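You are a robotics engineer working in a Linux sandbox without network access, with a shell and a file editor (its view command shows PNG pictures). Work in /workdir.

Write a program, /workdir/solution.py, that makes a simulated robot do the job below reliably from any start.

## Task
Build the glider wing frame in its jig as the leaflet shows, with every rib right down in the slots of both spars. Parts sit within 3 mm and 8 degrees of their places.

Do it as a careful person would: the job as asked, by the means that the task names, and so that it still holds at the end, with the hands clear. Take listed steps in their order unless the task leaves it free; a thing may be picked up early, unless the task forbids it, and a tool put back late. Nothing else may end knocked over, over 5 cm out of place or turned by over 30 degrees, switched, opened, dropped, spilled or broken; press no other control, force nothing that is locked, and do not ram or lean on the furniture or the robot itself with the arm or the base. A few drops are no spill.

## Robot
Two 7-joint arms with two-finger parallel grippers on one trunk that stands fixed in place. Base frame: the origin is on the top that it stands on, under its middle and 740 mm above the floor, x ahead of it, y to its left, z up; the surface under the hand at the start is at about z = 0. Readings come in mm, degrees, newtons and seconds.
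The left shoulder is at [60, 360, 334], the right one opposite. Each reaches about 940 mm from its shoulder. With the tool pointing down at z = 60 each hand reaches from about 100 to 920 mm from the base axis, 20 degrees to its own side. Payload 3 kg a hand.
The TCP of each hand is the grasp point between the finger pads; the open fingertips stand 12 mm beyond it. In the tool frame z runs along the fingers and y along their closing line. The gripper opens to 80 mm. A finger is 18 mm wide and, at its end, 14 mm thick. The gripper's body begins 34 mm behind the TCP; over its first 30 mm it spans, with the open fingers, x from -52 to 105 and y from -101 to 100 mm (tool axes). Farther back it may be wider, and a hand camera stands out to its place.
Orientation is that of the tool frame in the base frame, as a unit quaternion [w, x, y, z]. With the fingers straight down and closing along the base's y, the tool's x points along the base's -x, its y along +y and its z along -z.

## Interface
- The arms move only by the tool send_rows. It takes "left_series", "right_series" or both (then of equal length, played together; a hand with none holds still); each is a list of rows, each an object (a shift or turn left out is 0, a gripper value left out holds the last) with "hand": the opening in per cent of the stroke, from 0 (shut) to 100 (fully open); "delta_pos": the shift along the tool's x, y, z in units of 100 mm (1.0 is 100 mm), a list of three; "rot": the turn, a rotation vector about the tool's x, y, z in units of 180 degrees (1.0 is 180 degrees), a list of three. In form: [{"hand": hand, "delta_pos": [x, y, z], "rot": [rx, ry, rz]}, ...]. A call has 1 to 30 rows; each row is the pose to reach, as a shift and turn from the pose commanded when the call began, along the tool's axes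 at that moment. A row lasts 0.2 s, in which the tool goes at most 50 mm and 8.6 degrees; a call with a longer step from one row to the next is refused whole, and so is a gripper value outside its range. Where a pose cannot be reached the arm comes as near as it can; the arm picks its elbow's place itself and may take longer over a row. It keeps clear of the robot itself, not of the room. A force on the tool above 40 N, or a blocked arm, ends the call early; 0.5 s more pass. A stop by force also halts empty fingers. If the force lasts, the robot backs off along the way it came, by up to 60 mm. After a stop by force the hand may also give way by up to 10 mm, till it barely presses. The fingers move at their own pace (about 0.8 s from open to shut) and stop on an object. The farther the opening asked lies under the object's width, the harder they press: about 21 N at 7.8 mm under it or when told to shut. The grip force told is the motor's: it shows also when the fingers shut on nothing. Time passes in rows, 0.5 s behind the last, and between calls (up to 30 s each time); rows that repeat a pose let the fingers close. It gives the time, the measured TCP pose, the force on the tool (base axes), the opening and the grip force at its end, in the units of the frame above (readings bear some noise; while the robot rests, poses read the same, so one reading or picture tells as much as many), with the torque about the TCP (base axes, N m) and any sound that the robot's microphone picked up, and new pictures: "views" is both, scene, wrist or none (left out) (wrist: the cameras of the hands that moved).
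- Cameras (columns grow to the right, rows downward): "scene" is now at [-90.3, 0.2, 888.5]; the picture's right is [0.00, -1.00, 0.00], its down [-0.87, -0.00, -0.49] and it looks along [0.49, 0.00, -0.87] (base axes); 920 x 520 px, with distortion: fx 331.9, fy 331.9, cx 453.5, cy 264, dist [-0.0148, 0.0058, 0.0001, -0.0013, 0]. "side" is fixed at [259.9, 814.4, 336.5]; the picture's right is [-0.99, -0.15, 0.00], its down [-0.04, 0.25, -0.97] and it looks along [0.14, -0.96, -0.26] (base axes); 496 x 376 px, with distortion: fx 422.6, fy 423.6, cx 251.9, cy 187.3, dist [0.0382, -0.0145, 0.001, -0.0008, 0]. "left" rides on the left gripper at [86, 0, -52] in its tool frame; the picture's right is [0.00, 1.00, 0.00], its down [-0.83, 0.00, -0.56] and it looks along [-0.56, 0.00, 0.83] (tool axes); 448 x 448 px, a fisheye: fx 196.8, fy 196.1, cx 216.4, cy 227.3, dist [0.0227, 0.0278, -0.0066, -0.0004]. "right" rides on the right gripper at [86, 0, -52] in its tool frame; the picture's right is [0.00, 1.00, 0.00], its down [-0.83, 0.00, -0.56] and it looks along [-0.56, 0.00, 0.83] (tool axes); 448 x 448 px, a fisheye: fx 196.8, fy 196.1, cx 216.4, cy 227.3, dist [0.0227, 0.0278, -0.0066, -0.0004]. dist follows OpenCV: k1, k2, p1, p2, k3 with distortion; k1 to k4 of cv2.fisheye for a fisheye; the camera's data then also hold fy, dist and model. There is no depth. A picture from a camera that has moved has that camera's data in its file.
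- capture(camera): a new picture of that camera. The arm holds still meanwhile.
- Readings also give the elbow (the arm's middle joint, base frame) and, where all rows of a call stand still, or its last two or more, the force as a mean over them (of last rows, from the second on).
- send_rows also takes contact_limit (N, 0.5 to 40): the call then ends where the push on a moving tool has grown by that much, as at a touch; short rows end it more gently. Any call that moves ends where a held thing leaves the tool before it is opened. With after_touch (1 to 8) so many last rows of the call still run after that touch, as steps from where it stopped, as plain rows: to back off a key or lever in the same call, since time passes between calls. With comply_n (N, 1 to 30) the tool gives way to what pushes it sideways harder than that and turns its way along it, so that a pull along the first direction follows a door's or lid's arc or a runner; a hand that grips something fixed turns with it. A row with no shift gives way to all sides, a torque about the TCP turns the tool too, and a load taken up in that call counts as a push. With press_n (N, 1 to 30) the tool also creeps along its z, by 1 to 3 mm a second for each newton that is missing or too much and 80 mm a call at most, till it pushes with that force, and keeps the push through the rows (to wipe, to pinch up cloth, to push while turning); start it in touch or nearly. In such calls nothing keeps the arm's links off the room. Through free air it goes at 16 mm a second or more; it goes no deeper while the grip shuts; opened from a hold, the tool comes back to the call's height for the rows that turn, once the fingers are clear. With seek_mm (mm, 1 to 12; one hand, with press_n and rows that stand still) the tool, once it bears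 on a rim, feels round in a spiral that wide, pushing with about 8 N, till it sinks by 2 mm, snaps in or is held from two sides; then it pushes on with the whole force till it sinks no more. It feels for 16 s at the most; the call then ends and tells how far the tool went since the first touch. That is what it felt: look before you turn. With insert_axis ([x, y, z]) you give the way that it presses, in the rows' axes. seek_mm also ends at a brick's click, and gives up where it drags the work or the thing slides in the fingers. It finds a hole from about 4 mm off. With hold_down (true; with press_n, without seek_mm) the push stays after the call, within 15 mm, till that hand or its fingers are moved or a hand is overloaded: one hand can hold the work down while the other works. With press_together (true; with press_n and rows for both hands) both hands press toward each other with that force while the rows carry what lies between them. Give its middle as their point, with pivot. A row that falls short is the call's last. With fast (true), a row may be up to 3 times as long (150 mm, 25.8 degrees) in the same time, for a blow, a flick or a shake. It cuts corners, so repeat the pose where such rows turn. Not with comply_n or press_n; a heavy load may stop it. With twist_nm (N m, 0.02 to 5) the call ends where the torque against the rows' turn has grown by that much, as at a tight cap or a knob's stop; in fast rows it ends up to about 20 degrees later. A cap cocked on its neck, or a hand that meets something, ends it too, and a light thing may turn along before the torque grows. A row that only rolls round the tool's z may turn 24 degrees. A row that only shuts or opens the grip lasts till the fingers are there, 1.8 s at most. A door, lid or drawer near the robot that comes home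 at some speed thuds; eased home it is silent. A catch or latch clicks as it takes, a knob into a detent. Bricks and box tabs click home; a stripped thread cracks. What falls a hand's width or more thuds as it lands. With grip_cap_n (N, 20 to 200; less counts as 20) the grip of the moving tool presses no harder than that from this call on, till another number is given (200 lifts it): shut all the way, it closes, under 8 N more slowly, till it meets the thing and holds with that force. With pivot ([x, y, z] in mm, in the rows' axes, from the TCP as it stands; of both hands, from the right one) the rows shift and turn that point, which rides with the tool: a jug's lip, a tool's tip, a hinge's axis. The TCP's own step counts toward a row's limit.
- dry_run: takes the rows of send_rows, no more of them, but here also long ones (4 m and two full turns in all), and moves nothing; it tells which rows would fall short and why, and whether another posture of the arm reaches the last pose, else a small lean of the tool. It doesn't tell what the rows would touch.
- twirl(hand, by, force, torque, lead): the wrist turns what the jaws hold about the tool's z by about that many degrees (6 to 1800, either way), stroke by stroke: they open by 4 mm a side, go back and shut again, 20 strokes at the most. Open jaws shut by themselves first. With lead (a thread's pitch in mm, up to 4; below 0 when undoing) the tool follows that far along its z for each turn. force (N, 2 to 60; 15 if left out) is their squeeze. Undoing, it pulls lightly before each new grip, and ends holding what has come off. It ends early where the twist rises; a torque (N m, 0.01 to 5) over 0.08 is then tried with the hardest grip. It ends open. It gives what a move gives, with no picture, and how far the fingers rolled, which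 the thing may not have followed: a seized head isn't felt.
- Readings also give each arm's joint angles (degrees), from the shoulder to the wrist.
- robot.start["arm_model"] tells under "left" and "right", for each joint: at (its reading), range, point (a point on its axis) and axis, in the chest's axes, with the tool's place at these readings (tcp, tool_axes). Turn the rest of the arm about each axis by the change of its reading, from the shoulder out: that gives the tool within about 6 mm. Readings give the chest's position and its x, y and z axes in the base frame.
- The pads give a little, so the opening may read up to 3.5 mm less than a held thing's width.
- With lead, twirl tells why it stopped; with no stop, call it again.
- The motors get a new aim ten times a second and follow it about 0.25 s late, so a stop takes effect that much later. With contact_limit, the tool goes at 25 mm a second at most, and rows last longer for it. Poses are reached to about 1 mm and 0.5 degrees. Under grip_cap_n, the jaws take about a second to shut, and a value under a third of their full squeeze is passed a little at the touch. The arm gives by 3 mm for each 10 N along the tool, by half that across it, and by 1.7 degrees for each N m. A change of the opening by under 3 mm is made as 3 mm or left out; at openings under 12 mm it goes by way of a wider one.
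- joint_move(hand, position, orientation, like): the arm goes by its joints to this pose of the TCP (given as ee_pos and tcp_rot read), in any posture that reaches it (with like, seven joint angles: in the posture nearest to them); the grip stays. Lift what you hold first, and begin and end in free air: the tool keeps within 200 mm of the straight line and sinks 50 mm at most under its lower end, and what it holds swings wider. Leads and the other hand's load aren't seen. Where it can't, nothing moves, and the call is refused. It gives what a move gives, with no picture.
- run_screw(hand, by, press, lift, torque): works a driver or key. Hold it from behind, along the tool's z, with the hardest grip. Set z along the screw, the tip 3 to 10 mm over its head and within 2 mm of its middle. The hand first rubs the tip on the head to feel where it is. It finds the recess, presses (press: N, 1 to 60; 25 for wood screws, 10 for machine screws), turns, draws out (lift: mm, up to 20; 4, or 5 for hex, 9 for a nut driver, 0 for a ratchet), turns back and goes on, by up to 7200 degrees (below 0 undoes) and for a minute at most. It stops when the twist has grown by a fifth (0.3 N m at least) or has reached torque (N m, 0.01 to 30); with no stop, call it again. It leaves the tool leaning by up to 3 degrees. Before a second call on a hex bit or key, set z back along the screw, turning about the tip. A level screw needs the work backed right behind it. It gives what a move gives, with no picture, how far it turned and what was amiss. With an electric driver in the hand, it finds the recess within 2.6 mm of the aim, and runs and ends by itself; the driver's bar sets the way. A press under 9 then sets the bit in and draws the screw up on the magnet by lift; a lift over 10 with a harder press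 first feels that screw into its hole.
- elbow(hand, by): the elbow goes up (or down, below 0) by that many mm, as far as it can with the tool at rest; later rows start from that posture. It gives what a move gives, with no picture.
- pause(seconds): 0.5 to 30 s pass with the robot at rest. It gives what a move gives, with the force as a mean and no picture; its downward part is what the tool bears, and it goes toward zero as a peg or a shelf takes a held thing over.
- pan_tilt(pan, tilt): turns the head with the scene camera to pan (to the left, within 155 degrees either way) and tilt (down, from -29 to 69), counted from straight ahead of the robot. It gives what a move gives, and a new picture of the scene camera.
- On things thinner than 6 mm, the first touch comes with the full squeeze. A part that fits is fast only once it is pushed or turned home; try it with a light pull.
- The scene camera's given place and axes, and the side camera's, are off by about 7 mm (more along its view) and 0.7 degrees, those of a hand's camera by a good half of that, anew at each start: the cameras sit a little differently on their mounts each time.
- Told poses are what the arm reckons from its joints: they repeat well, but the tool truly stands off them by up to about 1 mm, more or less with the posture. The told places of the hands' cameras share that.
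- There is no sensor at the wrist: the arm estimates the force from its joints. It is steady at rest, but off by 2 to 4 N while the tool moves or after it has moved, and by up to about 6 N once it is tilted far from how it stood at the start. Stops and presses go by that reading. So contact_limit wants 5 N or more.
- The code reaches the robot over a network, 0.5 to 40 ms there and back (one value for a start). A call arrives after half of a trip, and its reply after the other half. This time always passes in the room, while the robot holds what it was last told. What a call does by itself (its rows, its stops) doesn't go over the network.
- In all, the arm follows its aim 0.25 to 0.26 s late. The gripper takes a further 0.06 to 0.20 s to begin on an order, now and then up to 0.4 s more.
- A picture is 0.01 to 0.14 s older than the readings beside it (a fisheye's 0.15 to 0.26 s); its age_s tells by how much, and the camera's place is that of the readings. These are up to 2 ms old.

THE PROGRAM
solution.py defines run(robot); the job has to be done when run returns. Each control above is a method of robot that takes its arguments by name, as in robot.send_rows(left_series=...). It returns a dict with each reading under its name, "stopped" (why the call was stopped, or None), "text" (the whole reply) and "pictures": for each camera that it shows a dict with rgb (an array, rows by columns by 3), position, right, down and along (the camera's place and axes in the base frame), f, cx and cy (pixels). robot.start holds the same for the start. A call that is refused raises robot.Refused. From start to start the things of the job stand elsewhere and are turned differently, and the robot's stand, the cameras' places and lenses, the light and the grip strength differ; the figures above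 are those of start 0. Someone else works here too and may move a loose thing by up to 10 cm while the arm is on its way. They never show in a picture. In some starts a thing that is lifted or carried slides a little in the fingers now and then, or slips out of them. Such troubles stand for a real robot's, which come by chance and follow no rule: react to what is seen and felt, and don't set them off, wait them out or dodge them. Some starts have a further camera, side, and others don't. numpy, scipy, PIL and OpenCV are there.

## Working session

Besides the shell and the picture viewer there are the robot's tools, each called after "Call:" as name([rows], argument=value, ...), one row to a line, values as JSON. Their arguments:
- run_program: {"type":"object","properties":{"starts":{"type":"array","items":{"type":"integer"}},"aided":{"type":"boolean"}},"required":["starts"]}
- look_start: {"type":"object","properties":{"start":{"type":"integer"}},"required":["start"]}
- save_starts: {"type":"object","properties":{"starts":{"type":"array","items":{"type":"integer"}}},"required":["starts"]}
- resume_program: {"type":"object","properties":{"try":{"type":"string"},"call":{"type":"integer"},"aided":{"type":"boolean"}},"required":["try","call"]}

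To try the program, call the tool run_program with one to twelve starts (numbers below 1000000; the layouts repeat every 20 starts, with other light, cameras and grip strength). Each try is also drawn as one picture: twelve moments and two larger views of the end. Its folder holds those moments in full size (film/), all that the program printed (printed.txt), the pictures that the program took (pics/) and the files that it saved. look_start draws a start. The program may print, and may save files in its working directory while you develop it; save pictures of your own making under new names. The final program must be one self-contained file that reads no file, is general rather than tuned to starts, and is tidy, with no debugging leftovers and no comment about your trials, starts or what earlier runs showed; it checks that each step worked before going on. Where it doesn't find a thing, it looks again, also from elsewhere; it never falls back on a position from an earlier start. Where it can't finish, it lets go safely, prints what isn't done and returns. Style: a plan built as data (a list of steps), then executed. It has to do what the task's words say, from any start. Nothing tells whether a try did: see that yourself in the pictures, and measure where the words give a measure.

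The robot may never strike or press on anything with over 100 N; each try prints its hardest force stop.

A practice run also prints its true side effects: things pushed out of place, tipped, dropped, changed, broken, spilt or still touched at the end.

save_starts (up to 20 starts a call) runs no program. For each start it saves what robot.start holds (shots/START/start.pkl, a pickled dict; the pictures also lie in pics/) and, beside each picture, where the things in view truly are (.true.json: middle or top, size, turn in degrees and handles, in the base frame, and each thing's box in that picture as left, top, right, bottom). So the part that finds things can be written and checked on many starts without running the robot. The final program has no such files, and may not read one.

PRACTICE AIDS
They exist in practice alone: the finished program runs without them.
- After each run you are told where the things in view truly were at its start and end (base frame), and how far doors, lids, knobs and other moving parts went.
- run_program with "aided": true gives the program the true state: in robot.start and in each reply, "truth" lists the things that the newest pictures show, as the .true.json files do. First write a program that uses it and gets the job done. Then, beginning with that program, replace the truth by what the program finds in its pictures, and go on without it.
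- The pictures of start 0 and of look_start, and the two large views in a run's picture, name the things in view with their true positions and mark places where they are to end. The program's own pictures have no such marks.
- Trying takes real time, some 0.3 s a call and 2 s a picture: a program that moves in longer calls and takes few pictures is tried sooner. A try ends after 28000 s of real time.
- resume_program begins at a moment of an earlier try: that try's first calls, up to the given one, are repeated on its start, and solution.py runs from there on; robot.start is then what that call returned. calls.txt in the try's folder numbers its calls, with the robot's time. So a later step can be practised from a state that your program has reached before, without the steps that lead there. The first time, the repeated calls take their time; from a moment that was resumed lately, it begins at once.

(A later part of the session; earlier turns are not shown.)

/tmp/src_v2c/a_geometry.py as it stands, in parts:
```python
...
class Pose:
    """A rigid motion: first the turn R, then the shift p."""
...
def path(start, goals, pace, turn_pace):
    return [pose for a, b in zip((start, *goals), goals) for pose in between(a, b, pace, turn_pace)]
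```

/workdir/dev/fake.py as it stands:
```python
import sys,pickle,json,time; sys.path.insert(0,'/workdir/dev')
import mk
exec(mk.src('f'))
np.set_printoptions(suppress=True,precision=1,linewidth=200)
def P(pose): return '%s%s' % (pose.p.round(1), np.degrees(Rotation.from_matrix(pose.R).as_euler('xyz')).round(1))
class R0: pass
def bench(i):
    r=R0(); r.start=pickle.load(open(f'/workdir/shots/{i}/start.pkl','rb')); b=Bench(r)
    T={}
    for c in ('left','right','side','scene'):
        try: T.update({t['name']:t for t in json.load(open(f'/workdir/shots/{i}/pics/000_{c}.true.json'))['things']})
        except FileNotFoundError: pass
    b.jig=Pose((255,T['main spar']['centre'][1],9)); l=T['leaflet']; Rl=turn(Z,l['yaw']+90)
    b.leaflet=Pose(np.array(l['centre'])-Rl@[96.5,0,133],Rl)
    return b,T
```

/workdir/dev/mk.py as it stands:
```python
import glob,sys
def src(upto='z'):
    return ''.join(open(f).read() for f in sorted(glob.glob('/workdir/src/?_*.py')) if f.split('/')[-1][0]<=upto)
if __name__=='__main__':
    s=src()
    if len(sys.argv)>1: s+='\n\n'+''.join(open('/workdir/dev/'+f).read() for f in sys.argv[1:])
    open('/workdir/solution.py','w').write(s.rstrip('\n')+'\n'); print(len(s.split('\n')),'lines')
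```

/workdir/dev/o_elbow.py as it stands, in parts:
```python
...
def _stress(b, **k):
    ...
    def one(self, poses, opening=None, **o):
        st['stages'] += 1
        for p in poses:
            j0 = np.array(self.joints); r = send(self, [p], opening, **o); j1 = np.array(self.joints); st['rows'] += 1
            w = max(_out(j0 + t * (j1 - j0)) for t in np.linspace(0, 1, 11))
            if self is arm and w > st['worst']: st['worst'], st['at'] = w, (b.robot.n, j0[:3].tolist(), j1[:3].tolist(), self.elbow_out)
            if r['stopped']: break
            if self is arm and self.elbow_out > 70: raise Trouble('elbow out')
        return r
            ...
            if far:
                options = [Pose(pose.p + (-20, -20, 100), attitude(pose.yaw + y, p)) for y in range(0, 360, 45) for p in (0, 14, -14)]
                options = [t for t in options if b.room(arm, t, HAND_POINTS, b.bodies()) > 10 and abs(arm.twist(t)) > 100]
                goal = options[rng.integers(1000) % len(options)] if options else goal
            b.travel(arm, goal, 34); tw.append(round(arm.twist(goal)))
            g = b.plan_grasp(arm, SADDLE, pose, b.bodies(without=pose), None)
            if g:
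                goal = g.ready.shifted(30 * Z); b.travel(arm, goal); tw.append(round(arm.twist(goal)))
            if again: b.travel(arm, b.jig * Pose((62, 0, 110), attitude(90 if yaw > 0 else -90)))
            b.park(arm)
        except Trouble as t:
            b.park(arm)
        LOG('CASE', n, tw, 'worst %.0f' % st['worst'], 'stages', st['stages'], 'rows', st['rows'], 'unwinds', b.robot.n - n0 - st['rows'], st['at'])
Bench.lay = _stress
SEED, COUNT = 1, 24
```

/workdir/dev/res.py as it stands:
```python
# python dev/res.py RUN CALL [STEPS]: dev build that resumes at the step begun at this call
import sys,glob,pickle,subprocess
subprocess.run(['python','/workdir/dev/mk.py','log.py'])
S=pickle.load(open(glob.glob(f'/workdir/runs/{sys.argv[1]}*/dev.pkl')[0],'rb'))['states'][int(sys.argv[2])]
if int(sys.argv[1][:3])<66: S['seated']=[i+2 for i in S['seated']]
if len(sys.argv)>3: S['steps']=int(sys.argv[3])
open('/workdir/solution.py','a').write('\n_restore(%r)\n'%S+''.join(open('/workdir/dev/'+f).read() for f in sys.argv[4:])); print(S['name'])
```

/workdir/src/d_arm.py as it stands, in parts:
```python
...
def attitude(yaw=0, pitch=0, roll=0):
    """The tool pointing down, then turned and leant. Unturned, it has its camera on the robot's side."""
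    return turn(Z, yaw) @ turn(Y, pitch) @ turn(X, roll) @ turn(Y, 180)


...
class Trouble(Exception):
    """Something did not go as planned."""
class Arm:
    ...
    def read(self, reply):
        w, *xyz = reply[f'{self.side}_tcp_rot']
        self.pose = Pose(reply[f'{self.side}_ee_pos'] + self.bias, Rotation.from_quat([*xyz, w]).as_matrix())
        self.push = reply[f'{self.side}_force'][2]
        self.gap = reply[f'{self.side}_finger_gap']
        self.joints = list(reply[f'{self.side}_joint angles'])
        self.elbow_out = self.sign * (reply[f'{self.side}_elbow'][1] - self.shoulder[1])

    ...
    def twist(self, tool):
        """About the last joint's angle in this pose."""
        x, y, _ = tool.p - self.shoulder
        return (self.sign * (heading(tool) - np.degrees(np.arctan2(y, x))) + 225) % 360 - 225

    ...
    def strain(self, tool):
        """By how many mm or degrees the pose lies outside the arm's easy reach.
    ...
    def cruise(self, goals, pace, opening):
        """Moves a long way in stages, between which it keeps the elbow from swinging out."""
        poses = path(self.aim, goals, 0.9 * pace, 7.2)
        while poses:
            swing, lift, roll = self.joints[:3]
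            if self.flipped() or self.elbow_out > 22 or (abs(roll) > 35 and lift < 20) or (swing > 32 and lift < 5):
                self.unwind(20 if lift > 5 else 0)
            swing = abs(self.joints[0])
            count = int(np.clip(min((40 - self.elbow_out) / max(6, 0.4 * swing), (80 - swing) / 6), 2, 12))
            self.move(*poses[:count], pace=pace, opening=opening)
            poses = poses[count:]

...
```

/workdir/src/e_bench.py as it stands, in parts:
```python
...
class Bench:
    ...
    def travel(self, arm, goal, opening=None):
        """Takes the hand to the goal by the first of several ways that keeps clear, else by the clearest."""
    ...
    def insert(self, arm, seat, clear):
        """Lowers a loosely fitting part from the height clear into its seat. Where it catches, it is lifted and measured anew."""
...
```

```bash
cd /workdir && python - <<'E'
p='dev/o_elbow.py'; s=open(p).read()
s=s.replace("if again: b.travel(arm, b.jig * Pose((62, 0, 110), attitude(90 if yaw > 0 else -90)))","if again: b.travel(arm, b.jig * Pose((62, 0, 110), attitude(90)))")
s=s.replace("if self is arm and self.elbow_out > 70: raise Trouble('elbow out')","if self is arm and self.elbow_out > 55: raise SystemError('elbow out %s' % self.joints)")
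open(p,'w').write(s)
E
python dev/res.py 086_start48 712 1 o_elbow.py; python - <<'E'
import sys; sys.path.insert(0,'/workdir/dev')
from fake import *
b,T=bench(8)
for y in (90,-90): print(y,b.right.twist(b.jig*Pose((62,0,110),attitude(y))),b.right.strain(b.jig*Pose((62,0,110),attitude(y))))
E
```

```text
1872 lines
servo saddle astride the rear spar
90 -45.22381050036853 0
-90 134.7761894996314 19.776189499631414
```

Call:
resume_program(try="086_start48", call=712, aided=true)

```text
start 48: the program ran to its end; ended at 1830 s after 1142 calls; force stops 0; side effects: none; picture: runs/094_start48/film.png
truly, at the start (base frame, mm): main spar middle [521.0, -105.0, 20.0], turned -90.0 degrees; rear spar middle [485.0, -105.0, 17.0], turned -90.0 degrees; wing rib middle [367.0, 240.0, 22.0], turned -90.0 degrees; wing rib middle [375.0, 195.0, 24.0], turned -90.0 degrees; wing rib middle [371.0, 150.0, 23.0], turned -90.0 degrees; wing rib middle [371.0, -360.0, 23.0], turned -90.0 degrees; wing rib middle [367.0, -405.0, 22.0], turned -90.0 degrees; wing rib middle [375.0, -450.0, 24.0], turned -90.0 degrees; carbon tube middle [449.0, -105.0, 14.0], turned -90.0 degrees; servo saddle middle [624.0, -374.0, 20.0], turned -41.0 degrees; balsa carton middle [500.0, 370.0, 30.0], turned 0.0 degrees; leaflet middle [637.0, -94.0, 133.0], turned -91.0 degrees; film carton middle [500.0, -580.0, 30.0], turned -180.0 degrees
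truly, at the end (base frame, mm): main spar middle [255.0, -105.0, 19.0], turned -90.0 degrees; rear spar middle [317.0, -105.0, 16.0], turned -90.0 degrees; wing rib middle [287.0, -255.0, 23.0], turned -90.0 degrees; wing rib middle [295.0, -135.0, 25.0], turned -90.0 degrees; wing rib middle [291.0, -195.0, 24.0], turned -90.0 degrees; wing rib middle [291.0, -15.0, 24.0], turned -90.0 degrees; wing rib middle [287.0, 45.0, 23.0], turned -90.0 degrees; wing rib middle [295.0, -75.0, 25.0], turned -90.0 degrees; carbon tube middle [278.0, -105.0, 32.0], turned -90.0 degrees; servo saddle middle [624.0, -374.0, 20.0], turned -41.0 degrees; film carton middle [500.0, -580.0, 30.0], turned -180.0 degrees; balsa carton middle [500.0, 370.0, 30.0], turned 0.0 degrees; leaflet middle [637.0, -94.0, 133.0], turned -91.0 degrees; clip-in motor middle [524.0, 616.0, 35.0], turned -90.0 degrees
The wing frame is built.
```

```bash
cd /workdir && grep -E "CASE|TROUBLE|##|!!|Error" runs/094_start48/log.txt | cut -c1-200
```

```text
 983.9 CASE 0 [13] worst 17 stages 10 rows 48 unwinds 1 (25, [0.2, 7.4, -10.6], [-0.3, 1.9, -11.3], np.float64(16.80000000000001))
1008.3 CASE 1 [-103, -101] worst 21 stages 8 rows 30 unwinds 0 (90, [8.2, -6.5, -18.0], [7.2, -8.8, -17.8], np.float64(21.0))
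1049.2 CASE 2 [-101, -54] worst 21 stages 9 rows 51 unwinds 1 (91, [7.2, -8.8, -17.8], [8.1, -7.2, -18.4], np.float64(20.0))
1125.7 CASE 3 [-141, 56] worst 21 stages 20 rows 100 unwinds 1 (143, [6.5, -8.8, -17.0], [7.1, -7.6, -17.4], np.float64(20.0))
1171.5 CASE 4 [75] worst 20 stages 12 rows 60 unwinds 1 (244, [5.8, -8.7, -16.3], [5.6, -5.3, -16.2], np.float64(17.80000000000001))
1196.1 CASE 5 [104] worst 21 stages 7 rows 32 unwinds 0 (336, [6.4, -5.5, -16.9], [6.6, -8.7, -17.1], np.float64(20.899999999999977))
1232.5 CASE 6 [-102, -100] worst 21 stages 11 rows 47 unwinds 1 (337, [6.6, -8.7, -17.1], [7.3, -5.6, -17.2], np.float64(17.899999999999977))
1269.1 CASE 7 [38, -76] worst 31 stages 10 rows 49 unwinds 0 (433, [19.1, -6.0, -28.5], [17.5, -9.7, -28.0], np.float64(31.0))
1308.8 CASE 8 [11, -54] worst 51 stages 11 rows 42 unwinds 4 (476, [41.8, -5.6, -50.7], [42.5, -9.9, -52.4], np.float64(52.10000000000002))
1349.2 CASE 9 [101, -34] worst 29 stages 10 rows 50 unwinds 1 (530, [17.6, -6.4, -26.7], [15.8, -9.2, -26.2], np.float64(28.899999999999977))
1368.2 CASE 10 [46] worst 25 stages 4 rows 16 unwinds 2 (536, [-6.3, 22.8, -1.1], [-5.8, 30.3, -1.2], np.float64(25.19999999999999))
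1382.2 CASE 11 [33] worst 19 stages 4 rows 14 unwinds 0 (555, [1.3, 43.9, -12.3], [-0.5, 54.0, -11.6], np.float64(19.100000000000023))
1422.9 CASE 12 [12] worst 21 stages 12 rows 49 unwinds 1 (612, [8.3, -11.0, -16.1], [6.6, -8.9, -17.2], np.float64(21.0))
1481.6 CASE 13 [97, -126] worst 27 stages 21 rows 78 unwinds 1 (691, [13.8, -7.1, -23.9], [12.8, -9.2, -23.4], np.float64(27.0))
1495.9 CASE 14 [40] worst 19 stages 4 rows 14 unwinds 2 (697, [-6.5, 12.6, -1.1], [-5.3, 17.8, -1.7], np.float64(19.0))
1546.0 CASE 15 [104, -29] worst 27 stages 16 rows 66 unwinds 1 (766, [32.6, -16.2, -13.9], [29.2, -17.0, -15.2], np.float64(27.0))
1590.2 CASE 16 [-141, -31] worst 23 stages 14 rows 56 unwinds 2 (825, [22.1, -17.0, -12.1], [19.1, -16.8, -13.4], np.float64(22.899999999999977))
1632.2 CASE 17 [-3, -118] worst 24 stages 11 rows 53 unwinds 2 (851, [-7.7, 26.3, 4.0], [-8.7, 26.0, 5.4], np.float64(24.0))
1670.7 CASE 18 [-103] worst 17 stages 10 rows 47 unwinds 1 (888, [2.3, -8.6, -12.9], [3.1, -6.2, -13.4], np.float64(17.0))
1706.0 CASE 19 [-141, -64] worst 53 stages 10 rows 40 unwinds 3 (975, [52.9, -0.8, -60.9], [52.7, -9.2, -61.6], np.float64(52.89999999999998))
1747.7 CASE 20 [-119, -72] worst 22 stages 14 rows 55 unwinds 1 (979, [8.3, -8.7, -18.8], [9.0, -6.6, -19.2], np.float64(20.100000000000023))
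1787.5 CASE 21 [40] worst 21 stages 14 rows 52 unwinds 1 (1048, [6.9, 6.9, -21.0], [6.4, 1.6, -21.9], np.float64(20.899999999999977))
1820.3 CASE 22 [-103, -55] worst 20 stages 12 rows 43 unwinds 0 (1130, [7.5, -10.7, -15.2], [5.7, -8.7, -16.3], np.float64(20.0))
1830.4 CASE 23 [28] worst 20 stages 3 rows 12 unwinds 0 (1131, [5.7, -8.7, -16.3], [5.8, -0.8, -16.1], np.float64(15.199999999999989))
```

```bash
cd /workdir && awk '($1>=462 && $1<=479) || ($1>=962 && $1<=978)' runs/094_start48/trace.txt | cut -c1-175
```

```text
462 right 1294.3 [429.4, -356.5, 120.3] [0.218, -0.447, 0.861, 0.111] elbow [124.8, -368.9, 653.9] [27.6, -3.6, -27.1, 161.3, 78.4, 21.4, -128.9] [-0.5, -1.7, -0.8] 34.0
463 right 1295.1 [467.7, -357.1, 119.7] [0.214, -0.445, 0.862, 0.115] elbow [153.3, -355.1, 647.0] [27.2, 2.1, -27.1, 154.9, 76.1, 24.5, -125.5] [-1.1, -2.1, -0.5] 34.0
464 right 1295.8 [508.1, -357.5, 119.7] [0.213, -0.446, 0.862, 0.115] elbow [180.0, -341.8, 637.0] [26.5, 7.7, -26.8, 148.1, 74.3, 27.3, -122.7] [-0.4, -0.3, 0.8] 34.0
465 right 1296.5 [547.2, -357.2, 120.1] [0.214, -0.444, 0.863, 0.11] elbow [203.0, -325.2, 626.1] [30.3, 13.2, -30.8, 141.4, 73.7, 30.0, -120.1] [-0.5, -0.1, -0.7] 34.0
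466 right 1297.3 [586.4, -357.4, 119.8] [0.213, -0.445, 0.863, 0.11] elbow [226.0, -315.0, 611.0] [28.9, 18.4, -30.2, 134.5, 72.3, 32.8, -117.2] [0.5, -1.1, -0.2] 34.0
467 right 1298.0 [625.8, -357.8, 118.9] [0.213, -0.445, 0.863, 0.11] elbow [249.1, -308.0, 594.9] [27.3, 23.5, -29.5, 127.2, 70.6, 35.5, -114.1] [-0.1, -0.8, 2.0] 34.0
468 right 1298.7 [626.9, -358.1, 108.6] [0.216, -0.444, 0.863, 0.11] elbow [255.9, -305.7, 590.0] [26.4, 25.1, -28.5, 126.6, 72.7, 35.2, -115.9] [1.3, 0.7, 1.6] 34.0
469 right 1299.7 [614.2, -367.5, 125.3] [0.194, -0.399, 0.891, 0.099] elbow [237.9, -309.0, 603.1] [29.2, 21.3, -31.2, 129.9, 67.2, 32.6, -105.6] [0.6, -2.2, -1.1] 34.0
470 right 1300.5 [602.7, -377.6, 141.9] [0.169, -0.352, 0.917, 0.087] elbow [219.9, -313.9, 615.0] [32.4, 17.6, -34.8, 132.8, 59.4, 30.6, -93.6] [2.0, -0.4, -1.1] 34.0
471 right 1301.2 [590.1, -387.5, 159.3] [0.147, -0.302, 0.939, 0.076] elbow [200.9, -321.9, 626.0] [36.0, 13.5, -39.0, 135.9, 50.4, 29.3, -80.7] [2.6, -0.8, -0.3] 34.0
472 right 1301.9 [578.5, -397.1, 175.5] [0.122, -0.253, 0.958, 0.062] elbow [180.9, -333.1, 636.0] [40.0, 9.5, -44.0, 138.3, 38.8, 28.9, -65.9] [-0.3, -1.5, -0.7] 34.0
473 right 1302.6 [565.9, -406.3, 192.6] [0.099, -0.204, 0.973, 0.051] elbow [160.1, -352.0, 645.0] [43.2, 4.4, -48.9, 140.5, 25.2, 29.7, -50.3] [0.8, -1.2, -1.3] 34.0
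474 right 1303.5 [553.9, -417.1, 209.4] [0.073, -0.153, 0.985, 0.039] elbow [139.1, -373.9, 651.1] [43.9, -0.7, -51.5, 141.3, 11.1, 32.9, -34.2] [2.1, -1.5, 0.2] 34.0
475 right 1304.2 [542.0, -426.0, 225.8] [0.051, -0.101, 0.993, 0.027] elbow [119.1, -393.1, 654.0] [41.8, -5.6, -50.7, 141.5, 0.2, 37.1, -20.8] [1.4, 0.6, -1.0] 34.0
476 right 1304.9 [529.9, -437.5, 242.6] [0.025, -0.048, 0.998, 0.013] elbow [101.0, -412.1, 654.0] [42.5, -9.9, -52.4, 140.7, -8.5, 43.3, -9.1] [0.9, -0.7, -0.6] 34.0
477 right 1307.0 [530.2, -436.6, 243.0] [0.026, -0.049, 0.998, 0.013] elbow [107.0, -370.9, 657.1] [-5.3, -6.1, -4.5, 140.8, 2.5, 42.8, -17.1] [-0.1, -0.6, 1.2] 34.0
478 right 1307.7 [517.7, -446.0, 259.1] [0.002, 0.003, 1.0, -0.002] elbow [94.0, -370.0, 659.0] [-6.4, -8.5, -4.2, 140.0, -1.0, 48.3, -9.6] [1.5, 1.0, 0.1] 34.0
479 right 1308.8 [518.1, -446.4, 259.5] [0.001, 0.002, 1.0, -0.002] elbow [92.0, -380.0, 657.9] [5.3, -8.8, -15.9, 139.9, -3.4, 48.5, -7.9] [1.3, -0.1, 0.3] 34.0
962 right 1691.7 [674.3, -398.8, 105.5] [-0.047, 0.738, -0.673, -0.012] elbow [288.9, -328.0, 565.0] [14.8, 31.0, -19.5, 113.7, 25.2, 37.0, -117.4] [0.2, -1.5, -1.1] 34.0
963 right 1692.4 [675.1, -396.9, 106.0] [0.048, -0.696, 0.717, -0.005] elbow [286.9, -320.9, 566.0] [17.0, 30.9, -21.0, 114.9, 25.5, 34.3, -110.1] [-0.3, -1.9, 0.1] 34.0
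964 right 1693.1 [675.5, -393.6, 106.9] [0.049, -0.653, 0.755, -0.024] elbow [284.2, -314.1, 567.0] [19.8, 30.7, -22.9, 116.3, 25.5, 31.3, -102.6] [1.1, -2.5, 0.3] 34.0
965 right 1693.8 [676.1, -391.4, 107.5] [0.046, -0.607, 0.792, -0.04] elbow [283.0, -304.9, 565.8] [22.7, 31.0, -25.1, 117.0, 25.0, 29.6, -94.7] [0.3, -2.3, -0.4] 34.0
966 right 1694.5 [676.1, -389.4, 108.1] [0.047, -0.557, 0.828, -0.057] elbow [281.0, -296.2, 566.1] [25.8, 31.4, -27.6, 117.9, 24.7, 27.8, -86.4] [1.9, -1.8, -0.5] 34.0
967 right 1695.5 [677.3, -386.1, 109.6] [0.045, -0.506, 0.858, -0.075] elbow [279.1, -284.0, 564.0] [29.6, 32.1, -30.7, 118.3, 23.8, 26.6, -77.7] [1.2, -1.6, -0.2] 34.0
968 right 1696.2 [660.2, -393.7, 126.1] [0.041, -0.454, 0.888, -0.066] elbow [263.8, -282.0, 577.1] [33.7, 29.2, -35.5, 121.3, 24.4, 28.8, -72.3] [1.1, -1.2, -1.8] 34.0
969 right 1697.0 [641.6, -398.7, 141.9] [0.034, -0.401, 0.914, -0.059] elbow [245.9, -284.1, 591.0] [37.3, 25.7, -39.8, 124.5, 22.3, 30.9, -64.8] [0.8, -1.1, -0.6] 34.0
970 right 1697.7 [623.6, -406.6, 159.1] [0.029, -0.344, 0.937, -0.052] elbow [228.1, -292.0, 605.9] [40.7, 21.7, -44.1, 127.5, 19.9, 32.7, -57.5] [1.5, -1.0, -2.1] 34.0
971 right 1698.5 [606.2, -412.9, 175.5] [0.027, -0.291, 0.955, -0.045] elbow [209.1, -302.0, 618.8] [44.2, 17.5, -48.6, 130.3, 16.5, 34.4, -49.8] [-0.2, -1.0, 0.1] 34.0
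972 right 1699.3 [588.6, -419.7, 192.3] [0.02, -0.234, 0.971, -0.036] elbow [188.0, -317.1, 632.2] [48.0, 12.7, -53.6, 132.7, 11.8, 36.7, -40.9] [1.0, -1.6, -0.1] 34.0
973 right 1700.1 [571.1, -426.2, 209.1] [0.016, -0.175, 0.984, -0.027] elbow [164.0, -341.0, 643.1] [51.5, 6.6, -58.3, 134.9, 5.0, 39.1, -30.5] [3.0, -3.2, -0.6] 34.0
974 right 1701.0 [553.4, -433.1, 225.4] [0.009, -0.117, 0.993, -0.019] elbow [138.9, -375.1, 651.0] [52.9, -0.8, -60.9, 136.7, -3.8, 42.2, -18.6] [0.3, -2.2, -0.1] 34.0
975 right 1701.7 [535.8, -439.4, 242.8] [0.004, -0.058, 0.998, -0.012] elbow [111.1, -412.9, 652.2] [52.7, -9.2, -61.6, 138.1, -12.9, 46.3, -6.4] [1.4, -0.8, -1.0] 34.0
976 right 1704.1 [536.2, -439.6, 243.1] [0.008, -0.058, 0.998, -0.011] elbow [116.0, -371.0, 656.0] [-4.2, -4.5, -5.0, 138.5, -2.0, 45.0, -14.5] [1.2, -1.1, 0.3] 34.0
977 right 1704.8 [517.9, -446.5, 259.2] [-0.002, 0.002, 1.0, 0.0] elbow [94.8, -371.0, 658.9] [-5.1, -8.3, -5.5, 139.7, -1.1, 48.8, -9.6] [1.0, -1.1, -1.3] 34.0
978 right 1706.0 [518.1, -446.8, 259.3] [-0.002, 0.002, 1.0, 0.0] elbow [93.0, -381.9, 658.2] [8.3, -8.7, -18.8, 139.6, -3.8, 48.9, -7.7] [1.5, -2.2, -0.6] 34.0
```

```bash
cd /workdir && python - <<'E'
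p='src/d_arm.py'; s=open(p).read()
old="""            swing = abs(self.joints[0])
            count = int(np.clip(min((40 - self.elbow_out) / max(6, 0.4 * swing), (80 - swing) / 6), 2, 12))
"""
new="""            swing, leeway = abs(self.joints[0]), min(40 - self.elbow_out, 60)
            count = max(2, int(min(leeway / max(6, 0.4 * swing), (80 - swing) / 6)))
"""
assert old in s
open(p,'w').write(s.replace(old,new))
p='dev/o_elbow.py'; s=open(p).read()
s=s.replace("SEED, COUNT = 1, 24","SEED, COUNT = 2, 45")
open(p,'w').write(s)
E
python dev/res.py 086_start48 712 1 o_elbow.py
```

```text
1872 lines
servo saddle astride the rear spar
```

Call:
resume_program(try="086_start48", call=712, aided=true)

```text
start 48: the program ran to its end; ended at 2642 s after 2184 calls; force stops 0; side effects: none; picture: runs/095_start48/film.png
truly, at the start (base frame, mm): main spar middle [521.0, -105.0, 20.0], turned -90.0 degrees; rear spar middle [485.0, -105.0, 17.0], turned -90.0 degrees; wing rib middle [367.0, 240.0, 22.0], turned -90.0 degrees; wing rib middle [375.0, 195.0, 24.0], turned -90.0 degrees; wing rib middle [371.0, 150.0, 23.0], turned -90.0 degrees; wing rib middle [371.0, -360.0, 23.0], turned -90.0 degrees; wing rib middle [367.0, -405.0, 22.0], turned -90.0 degrees; wing rib middle [375.0, -450.0, 24.0], turned -90.0 degrees; carbon tube middle [449.0, -105.0, 14.0], turned -90.0 degrees; servo saddle middle [624.0, -374.0, 20.0], turned -41.0 degrees; balsa carton middle [500.0, 370.0, 30.0], turned 0.0 degrees; leaflet middle [637.0, -94.0, 133.0], turned -91.0 degrees; film carton middle [500.0, -580.0, 30.0], turned -180.0 degrees
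truly, at the end (base frame, mm): main spar middle [255.0, -105.0, 19.0], turned -90.0 degrees; rear spar middle [317.0, -105.0, 16.0], turned -90.0 degrees; wing rib middle [287.0, -255.0, 23.0], turned -90.0 degrees; wing rib middle [295.0, -135.0, 25.0], turned -90.0 degrees; wing rib middle [291.0, -195.0, 24.0], turned -90.0 degrees; wing rib middle [291.0, -15.0, 24.0], turned -90.0 degrees; wing rib middle [287.0, 45.0, 23.0], turned -90.0 degrees; wing rib middle [295.0, -75.0, 25.0], turned -90.0 degrees; carbon tube middle [278.0, -105.0, 32.0], turned -90.0 degrees; servo saddle middle [624.0, -374.0, 20.0], turned -41.0 degrees; film carton middle [500.0, -580.0, 30.0], turned -180.0 degrees; balsa carton middle [500.0, 370.0, 30.0], turned 0.0 degrees; leaflet middle [637.0, -94.0, 133.0], turned -91.0 degrees; clip-in motor middle [524.0, 616.0, 35.0], turned -90.0 degrees
The wing frame is built.
```

```bash
cd /workdir && grep -E "CASE|TROUBLE|##|!!|Error" runs/095_start48/log.txt | cut -c1-160
```

```text
 990.4 CASE 0 [-107, 58] worst 22 stages 14 rows 58 unwinds 1 (62, [-10.8, 16.0, 6.7], [-12.5, 12.9, 7.7], np.float64(22.0))
1038.5 CASE 1 [-133, -55] worst 19 stages 14 rows 65 unwinds 0 (71, [4.9, -8.7, -15.4], [5.5, -8.4, -15.1], np.float64(17.899999999999977))
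1079.6 CASE 2 [54, -76] worst 26 stages 12 rows 51 unwinds 2 (184, [27.2, -2.3, -35.7], [25.9, -5.1, -35.2], np.float64(26.0))
1109.9 CASE 3 [-128, -64] worst 40 stages 9 rows 36 unwinds 2 (225, [27.2, -5.8, -36.6], [25.2, -10.3, -35.7], np.float64(40.0))
1149.8 CASE 4 [-126] worst 30 stages 10 rows 48 unwinds 3 (239, [-10.1, 15.3, 1.6], [-11.3, 17.6, 2.9], np.float64(30.0))
1168.8 CASE 5 [-32, 45] worst 24 stages 5 rows 25 unwinds 0 (302, [10.5, -5.1, -20.2], [10.0, -9.1, -20.5], np.float64(24.0))
1221.5 CASE 6 [21, -108] worst 29 stages 17 rows 67 unwinds 3 (308, [-7.6, 20.6, -1.1], [-7.1, 27.9, -1.1], np.float64(29.0))
1257.8 CASE 7 [-107] worst 22 stages 9 rows 47 unwinds 1 (373, [7.4, -9.0, -17.9], [8.4, -6.5, -18.2], np.float64(19.0))
1298.8 CASE 8 [-114, -50] worst 20 stages 10 rows 51 unwinds 1 (421, [5.8, -8.7, -16.3], [6.4, -6.8, -16.3], np.float64(18.0))
1316.5 CASE 9 [59] worst 21 stages 5 rows 20 unwinds 0 (473, [6.4, -8.7, -17.0], [6.6, -2.1, -16.7], np.float64(16.100000000000023))
1347.9 CASE 10 [-127, -50] worst 28 stages 9 rows 35 unwinds 2 (526, [29.2, -0.3, -37.6], [28.0, -5.5, -37.5], np.float64(28.0))
1388.5 CASE 11 [-109, -17] worst 25 stages 14 rows 53 unwinds 1 (576, [27.2, -17.1, -13.0], [24.1, -17.1, -14.4], np.float64(26.100000000000023))
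1401.4 CASE 12 [36] worst 17 stages 4 rows 14 unwinds 0 (584, [1.8, -8.5, -12.4], [1.7, -2.7, -12.2], np.float64(14.899999999999977))
1460.7 CASE 13 [95, -67] worst 20 stages 20 rows 80 unwinds 0 (677, [7.3, -10.8, -15.0], [5.6, -8.7, -16.1], np.float64(20.100000000000023))
1499.3 CASE 14 [30] worst 20 stages 11 rows 48 unwinds 1 (689, [4.1, 6.4, -17.1], [3.5, 2.0, -17.9], np.float64(20.0))
1540.8 CASE 15 [-111, -19] worst 20 stages 15 rows 52 unwinds 2 (780, [6.9, -11.0, -14.6], [5.2, -8.8, -15.7], np.float64(19.100000000000023))
1607.4 CASE 16 [103, -75] worst 27 stages 25 rows 84 unwinds 1 (858, [28.2, -17.1, -14.1], [25.1, -17.3, -15.4], np.float64(27.0))
1649.7 CASE 17 [-131, -83] worst 16 stages 11 rows 55 unwinds 1 (866, [0.7, -8.5, -11.3], [1.2, -7.4, -11.3], np.float64(15.0))
1672.9 CASE 18 [-101] worst 19 stages 7 rows 30 unwinds 0 (951, [5.5, -6.5, -15.4], [4.5, -8.8, -15.0], np.float64(19.100000000000023))
1703.0 CASE 19 [43, -86] worst 19 stages 10 rows 39 unwinds 1 (952, [4.5, -8.8, -15.0], [4.3, -5.4, -14.8], np.float64(17.100000000000023))
1739.2 CASE 20 [-90, -28] worst 29 stages 11 rows 46 unwinds 1 (1012, [-9.5, 26.0, 7.0], [-11.9, 26.2, 10.4], np.float64(28.899999999999977))
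1764.3 CASE 21 [-117, -70] worst 18 stages 8 rows 33 unwinds 0 (1071, [3.9, -6.4, -13.6], [2.8, -8.6, -13.4], np.float64(18.100000000000023))
1803.9 CASE 22 [58, -73] worst 27 stages 12 rows 51 unwinds 1 (1123, [14.8, -6.7, -24.6], [13.3, -9.2, -23.9], np.float64(27.100000000000023))
1848.2 CASE 23 [-90, -99] worst 8 stages 10 rows 56 unwinds 2 (1125, [-8.3, -8.5, -2.4], [-7.2, -8.1, -2.3], np.float64(7.899999999999977))
1873.3 CASE 24 [-114, -50] worst 26 stages 9 rows 33 unwinds 0 (1214, [14.0, -5.7, -23.8], [12.7, -9.0, -23.2], np.float64(26.100000000000023))
1906.3 CASE 25 [42, -87] worst 24 stages 10 rows 39 unwinds 3 (1220, [-9.4, 6.4, -1.2], [-9.3, 10.0, -1.3], np.float64(24.100000000000023))
1936.1 CASE 26 [-120, -119] worst 29 stages 10 rows 38 unwinds 1 (1295, [16.0, -7.1, -25.8], [15.0, -9.3, -25.5], np.float64(27.899999999999977))
1975.5 CASE 27 [55, -99] worst 28 stages 11 rows 47 unwinds 4 (1304, [-9.0, 11.2, -2.6], [-8.4, 14.3, -3.4], np.float64(28.19999999999999))
2001.2 CASE 28 [-122, -75] worst 25 stages 9 rows 34 unwinds 0 (1380, [12.3, -6.3, -22.2], [11.3, -9.0, -21.7], np.float64(25.19999999999999))
2047.4 CASE 29 [36] worst 31 stages 12 rows 52 unwinds 3 (1386, [-7.3, 25.2, -1.3], [-6.8, 33.7, -1.6], np.float64(31.100000000000023))
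2060.8 CASE 30 [11] worst 21 stages 4 rows 14 unwinds 0 (1449, [7.6, -0.6, -17.2], [6.9, -8.7, -17.4], np.float64(20.899999999999977))
2102.2 CASE 31 [38] worst 21 stages 14 rows 51 unwinds 1 (1450, [6.9, -8.7, -17.4], [6.9, -2.9, -17.3], np.float64(16.899999999999977))
2130.3 CASE 32 [-1, -20] worst 32 stages 8 rows 28 unwinds 2 (1527, [56.9, 6.2, -58.5], [59.0, -4.7, -66.0], np.float64(31.899999999999977))
2174.9 CASE 33 [35] worst 22 stages 14 rows 52 unwinds 1 (1584, [9.2, -11.1, -17.0], [7.5, -8.8, -18.1], np.float64(21.899999999999977))
2215.9 CASE 34 [-133, -130] worst 22 stages 12 rows 51 unwinds 1 (1585, [7.5, -8.8, -18.1], [8.2, -6.8, -18.5], np.float64(20.100000000000023))
2277.4 CASE 35 [112, -66] worst 20 stages 20 rows 83 unwinds 0 (1719, [7.0, -10.9, -14.7], [5.3, -8.7, -15.8], np.float64(20.100000000000023))
2337.3 CASE 36 [81, -80] worst 20 stages 17 rows 81 unwinds 0 (1720, [5.3, -8.7, -15.8], [5.3, -5.8, -15.1], np.float64(16.899999999999977))
2379.6 CASE 37 [34, -63] worst 22 stages 14 rows 50 unwinds 1 (1807, [0.6, 42.4, -12.4], [-1.0, 51.6, -11.9], np.float64(22.100000000000023))
2410.5 CASE 38 [-130, -82] worst 30 stages 10 rows 36 unwinds 2 (1886, [23.5, -4.8, -32.8], [22.4, -7.3, -32.3], np.float64(30.100000000000023))
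2454.3 CASE 39 [-113, -111] worst 30 stages 12 rows 52 unwinds 2 (1916, [31.4, 2.5, -41.0], [29.3, -3.0, -44.5], np.float64(29.80000000000001))
2491.8 CASE 40 [-111, -34] worst 18 stages 10 rows 48 unwinds 1 (1944, [3.7, -8.5, -14.2], [4.2, -7.0, -14.2], np.float64(16.899999999999977))
2525.1 CASE 41 [-145, -98] worst 24 stages 10 rows 41 unwinds 2 (2032, [15.5, -4.5, -24.8], [14.6, -6.9, -24.5], np.float64(24.0))
2570.5 CASE 42 [94, -55] worst 22 stages 13 rows 54 unwinds 2 (2036, [8.0, -8.8, -18.4], [7.8, -7.0, -17.9], np.float64(20.0))
2597.1 CASE 43 [-125, -32] worst 23 stages 8 rows 35 unwinds 0 (2126, [11.0, -3.9, -20.1], [9.6, -9.0, -20.1], np.float64(23.0))
2641.7 CASE 44 [-126, -79] worst 23 stages 11 rows 55 unwinds 3 (2144, [-8.1, 18.5, 2.6], [-8.3, 20.2, 2.4], np.float64(22.899999999999977))
```

```bash
cd /workdir && python dev/mk.py && cp solution.py /tmp/final_v2.py && rm -rf /tmp/src_v2d && cp -r src /tmp/src_v2d && awk 'length>140' solution.py | wc -l; python -m pyflakes solution.py 2>&1 | head; cat src/a_geometry.py
```

```text
1739 lines
0
python3.13: No module named pyflakes
"""Builds the glider wing frame in its jig: spars, ribs, carbon tube and servo saddle, in the leaflet's order.

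The head's camera finds the jig, the leaflet and the parts. The hands' cameras, calibrated on the jig's printed lines, measure each
part before it is gripped and again over its seat. Parts go in by feel, and each is checked in its seat. A part that was moved or
has slipped out of the fingers is looked for again and, if need be, stood up. The steps are listed in PLAN, at the end of the file.
"""
import contextlib
import copy
import itertools
from dataclasses import dataclass

import cv2
import numpy as np
from scipy.ndimage import gaussian_filter1d
from scipy.optimize import least_squares
from scipy.spatial import ConvexHull
from scipy.spatial.transform import Rotation
from scipy.stats import qmc

# ---------------------------------------------------------------- geometry (mm, degrees)

X, Y, Z = np.eye(3)


def turn(axis, degrees):
    return Rotation.from_rotvec(np.radians(degrees) * np.asarray(axis, float)).as_matrix()


def unit(v):
    return v / (np.linalg.norm(v, axis=-1, keepdims=True) + 1e-12)


def dot(a, b):
    return np.einsum('...i,...i', a, b)


def ramp(value, low, high):
    return np.clip((value - low) / (high - low), 0, 1)


class Pose:
    """A rigid motion: first the turn R, then the shift p."""

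    def __init__(self, p=(0, 0, 0), R=np.eye(3)):
        self.p, self.R = np.array(p, float), np.array(R, float)

    def __call__(self, points):
        return np.asarray(points, float) @ self.R.T + self.p

    def __mul__(self, other):
        return Pose(self(other.p), self.R @ other.R)

    def inv(self):
        return Pose(-self.R.T @ self.p, self.R.T)

    def shifted(self, by):
        return Pose(self.p + by, self.R)

    def nudged(self, step):
        """Moved along and about its own axes: three shifts, three turns."""
        return self * Pose(step[:3], Rotation.from_rotvec(np.radians(step[3:6])).as_matrix())

    def to(self, other):
        """The step for nudged() that leads to the other pose."""
        d = self.inv() * other
        return np.r_[d.p, np.degrees(Rotation.from_matrix(d.R).as_rotvec())]

    def off(self, other):
        """Distance and angle to the other pose."""
        return np.linalg.norm(self.to(other).reshape(2, 3), axis=1)

    @property
    def yaw(self):
        return float(np.degrees(np.arctan2(self.R[1, 0], self.R[0, 0])))


class Prism:
    """An outline in its frame's x-z plane (counter-clockwise), drawn out along y from y0 to y1."""

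    def __init__(self, outline, y0, y1, frame=Pose()):
        self.outline, self.frame = np.array(outline, float), frame
        self.low = np.insert(self.outline.min(0), 1, y0)
        self.high = np.insert(self.outline.max(0), 1, y1)
        self.hull = ConvexHull(self.outline).equations
        self.mask = np.zeros(np.ceil((self.high - self.low)[::-2] * 4 + 9).astype(int), np.uint8)
        cv2.fillPoly(self.mask, [np.round((self.outline - self.low[::2] + 1) * 64).astype(np.int32)], 1, shift=4)
        self.mask = cv2.erode(self.mask, np.ones((3, 3), np.uint8))

    def blocks(self, start, end):
        """Which of the sight lines from the points start to the point end pass through it."""
        way = np.where(np.abs(end - start) < 1e-6, 1e-6, end - start)
        a, b = (self.low + 0.2 - start) / way, (self.high - 0.2 - start) / way
        enter, leave = np.minimum(a, b).max(1).clip(0), np.maximum(a, b).min(1).clip(None, 1)
        hit = enter < leave
        if hit.any():
            t = enter[hit, None] + (leave - enter)[hit, None] * np.linspace(0, 1, 24)
            inside = start[hit, None] + way[hit, None] * t[..., None]
            cell = np.round((inside - self.low + 1) * 4).astype(int)
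            hit[hit] = self.mask[cell[..., 2], cell[..., 0]].any(1)
        return hit

    def edges(self, spacing):
        """Rows of a point on an edge, the edge's direction and the normals of its two faces; and a weight for each row.

        A long straight edge weighs no more than one of 16 points.
        """
        corners = np.insert(self.outline, 1, 0, axis=1)
        sides = np.roll(corners, -1, 0) - corners
        normals = np.cross(Y, unit(sides))
        y0, y1 = self.low[1], self.high[1]
        edges = []
        for corner, side, normal, before in zip(corners, sides, normals, np.roll(normals, 1, 0)):
            n = int(round(np.linalg.norm(side) / spacing))
            edges += [[(corner + (i + 0.5) / n * side + y * Y, unit(side), normal, s * Y) for i in range(n)]
                      for y, s in ((y0, -1), (y1, 1))]
            n = max(int(12.5 / spacing), int(round((y1 - y0) / spacing)), 1)
            edges.append([(corner + y * Y, Y, normal, before) for y in np.linspace(y0, y1, n + 2)[1:-1]])
        rows = np.array([row for edge in edges for row in edge]) @ self.frame.R.T
        rows[:, 0] += self.frame.p
        return rows, [min(1, 16 / len(edge)) for edge in edges for _ in edge]

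    def skin(self, spacing):
        """Points spread evenly over the surface, and the normals there."""
        def spread(width, height):
            return qmc.Halton(2, scramble=False).random(int(width * height / spacing**2)) * (width, height)

        size, corners = self.high - self.low, np.insert(np.r_[self.outline, self.outline[:1]], 1, 0, axis=1)
        sides = np.diff(corners, axis=0)
        begins = np.r_[0, np.cumsum(np.linalg.norm(sides, axis=1))]
        rows = [((self.low[0] + x, y, self.low[2] + z), s * Y) for x, z in spread(*size[::2])
                if self.mask[int(4 * z + 4.5), int(4 * x + 4.5)] for y, s in ((self.low[1], -1), (self.high[1], 1))]
        for way, y in spread(begins[-1], size[1]):
            n = np.searchsorted(begins, way, side='right') - 1
            rows.append((corners[n] + (way - begins[n]) * unit(sides[n]) + (self.low[1] + y) * Y, np.cross(Y, unit(sides[n]))))
        points, normals = np.array(rows).transpose(1, 0, 2)
        return self.frame(points), normals @ self.frame.R.T


def box(x0, x1, y0, y1, z0, z1, frame=Pose()):
    return Prism([(x0, z0), (x1, z0), (x1, z1), (x0, z1)], y0, y1, frame)


class Shape:
    """A body made of prisms, with points along its edges."""

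    def __init__(self, *prisms, spacing=2.5):
        self.prisms = prisms
        rows, self.weight = map(np.concatenate, zip(*[prism.edges(spacing) for prism in prisms]))
        self.points, self.along, self.face_a, self.face_b = rows.transpose(1, 0, 2)

    def lengthwise(self):
        """The shape for a view along it: edges that run with the view, close to its middle, do not count."""
        return self.weighted((np.abs(self.along[:, 1]) > 0.9) | (np.abs(self.points[:, 1]) > 10))

    def crosswise(self):
        """The shape with more weight on its slots and ends, which tell which way round it lies."""
        return self.weighted(1 + 2 * (np.abs(self.along[:, 0]) < 0.5))

    def weighted(self, factors):
        shape = copy.copy(self)
        shape.weight = self.weight * factors
        return shape


def joined(bodies):
    """One shape made of the bodies, a list of (shape, pose)."""
    return Shape(*[Prism(p.outline, p.low[1], p.high[1], pose * p.frame) for shape, pose in bodies for p in shape.prisms])


def hidden(points, eye, bodies):
    """Which points are hidden from the eye by the bodies."""
    out = np.zeros(len(points), bool)
    for shape, pose in bodies:
        for prism in shape.prisms:
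            back = (pose * prism.frame).inv()
            out |= prism.blocks(back(points), back(eye))
    return out


def clearance(points, bodies):
    """About the least distance from the points to the hulls of the bodies' prisms; below 0 where they overlap."""
    least = np.inf
    for shape, pose in bodies:
        for prism in shape.prisms:
            local = (pose * prism.frame).inv()(points)
            beyond = np.maximum(prism.low - local, local - prism.high)
            to_box = np.linalg.norm(beyond.clip(0), axis=1) + beyond.max(1).clip(None, 0)
            if to_box.min() < least:
                least = min(least, np.maximum(to_box, (local[:, ::2] @ prism.hull[:, :2].T + prism.hull[:, 2]).max(1)).min())
    return least


def between(start, end, pace, turn_pace):
    """Evenly spaced poses from start (left out) to end, at most pace and turn_pace apart."""
    step = start.to(end)
    count = int(np.ceil(max(*(start.off(end) / (pace, turn_pace)), 1)))
    return [start.nudged(step * (n + 1) / count) for n in range(count)]


def path(start, goals, pace, turn_pace):
    return [pose for a, b in zip((start, *goals), goals) for pose in between(a, b, pace, turn_pace)]
```

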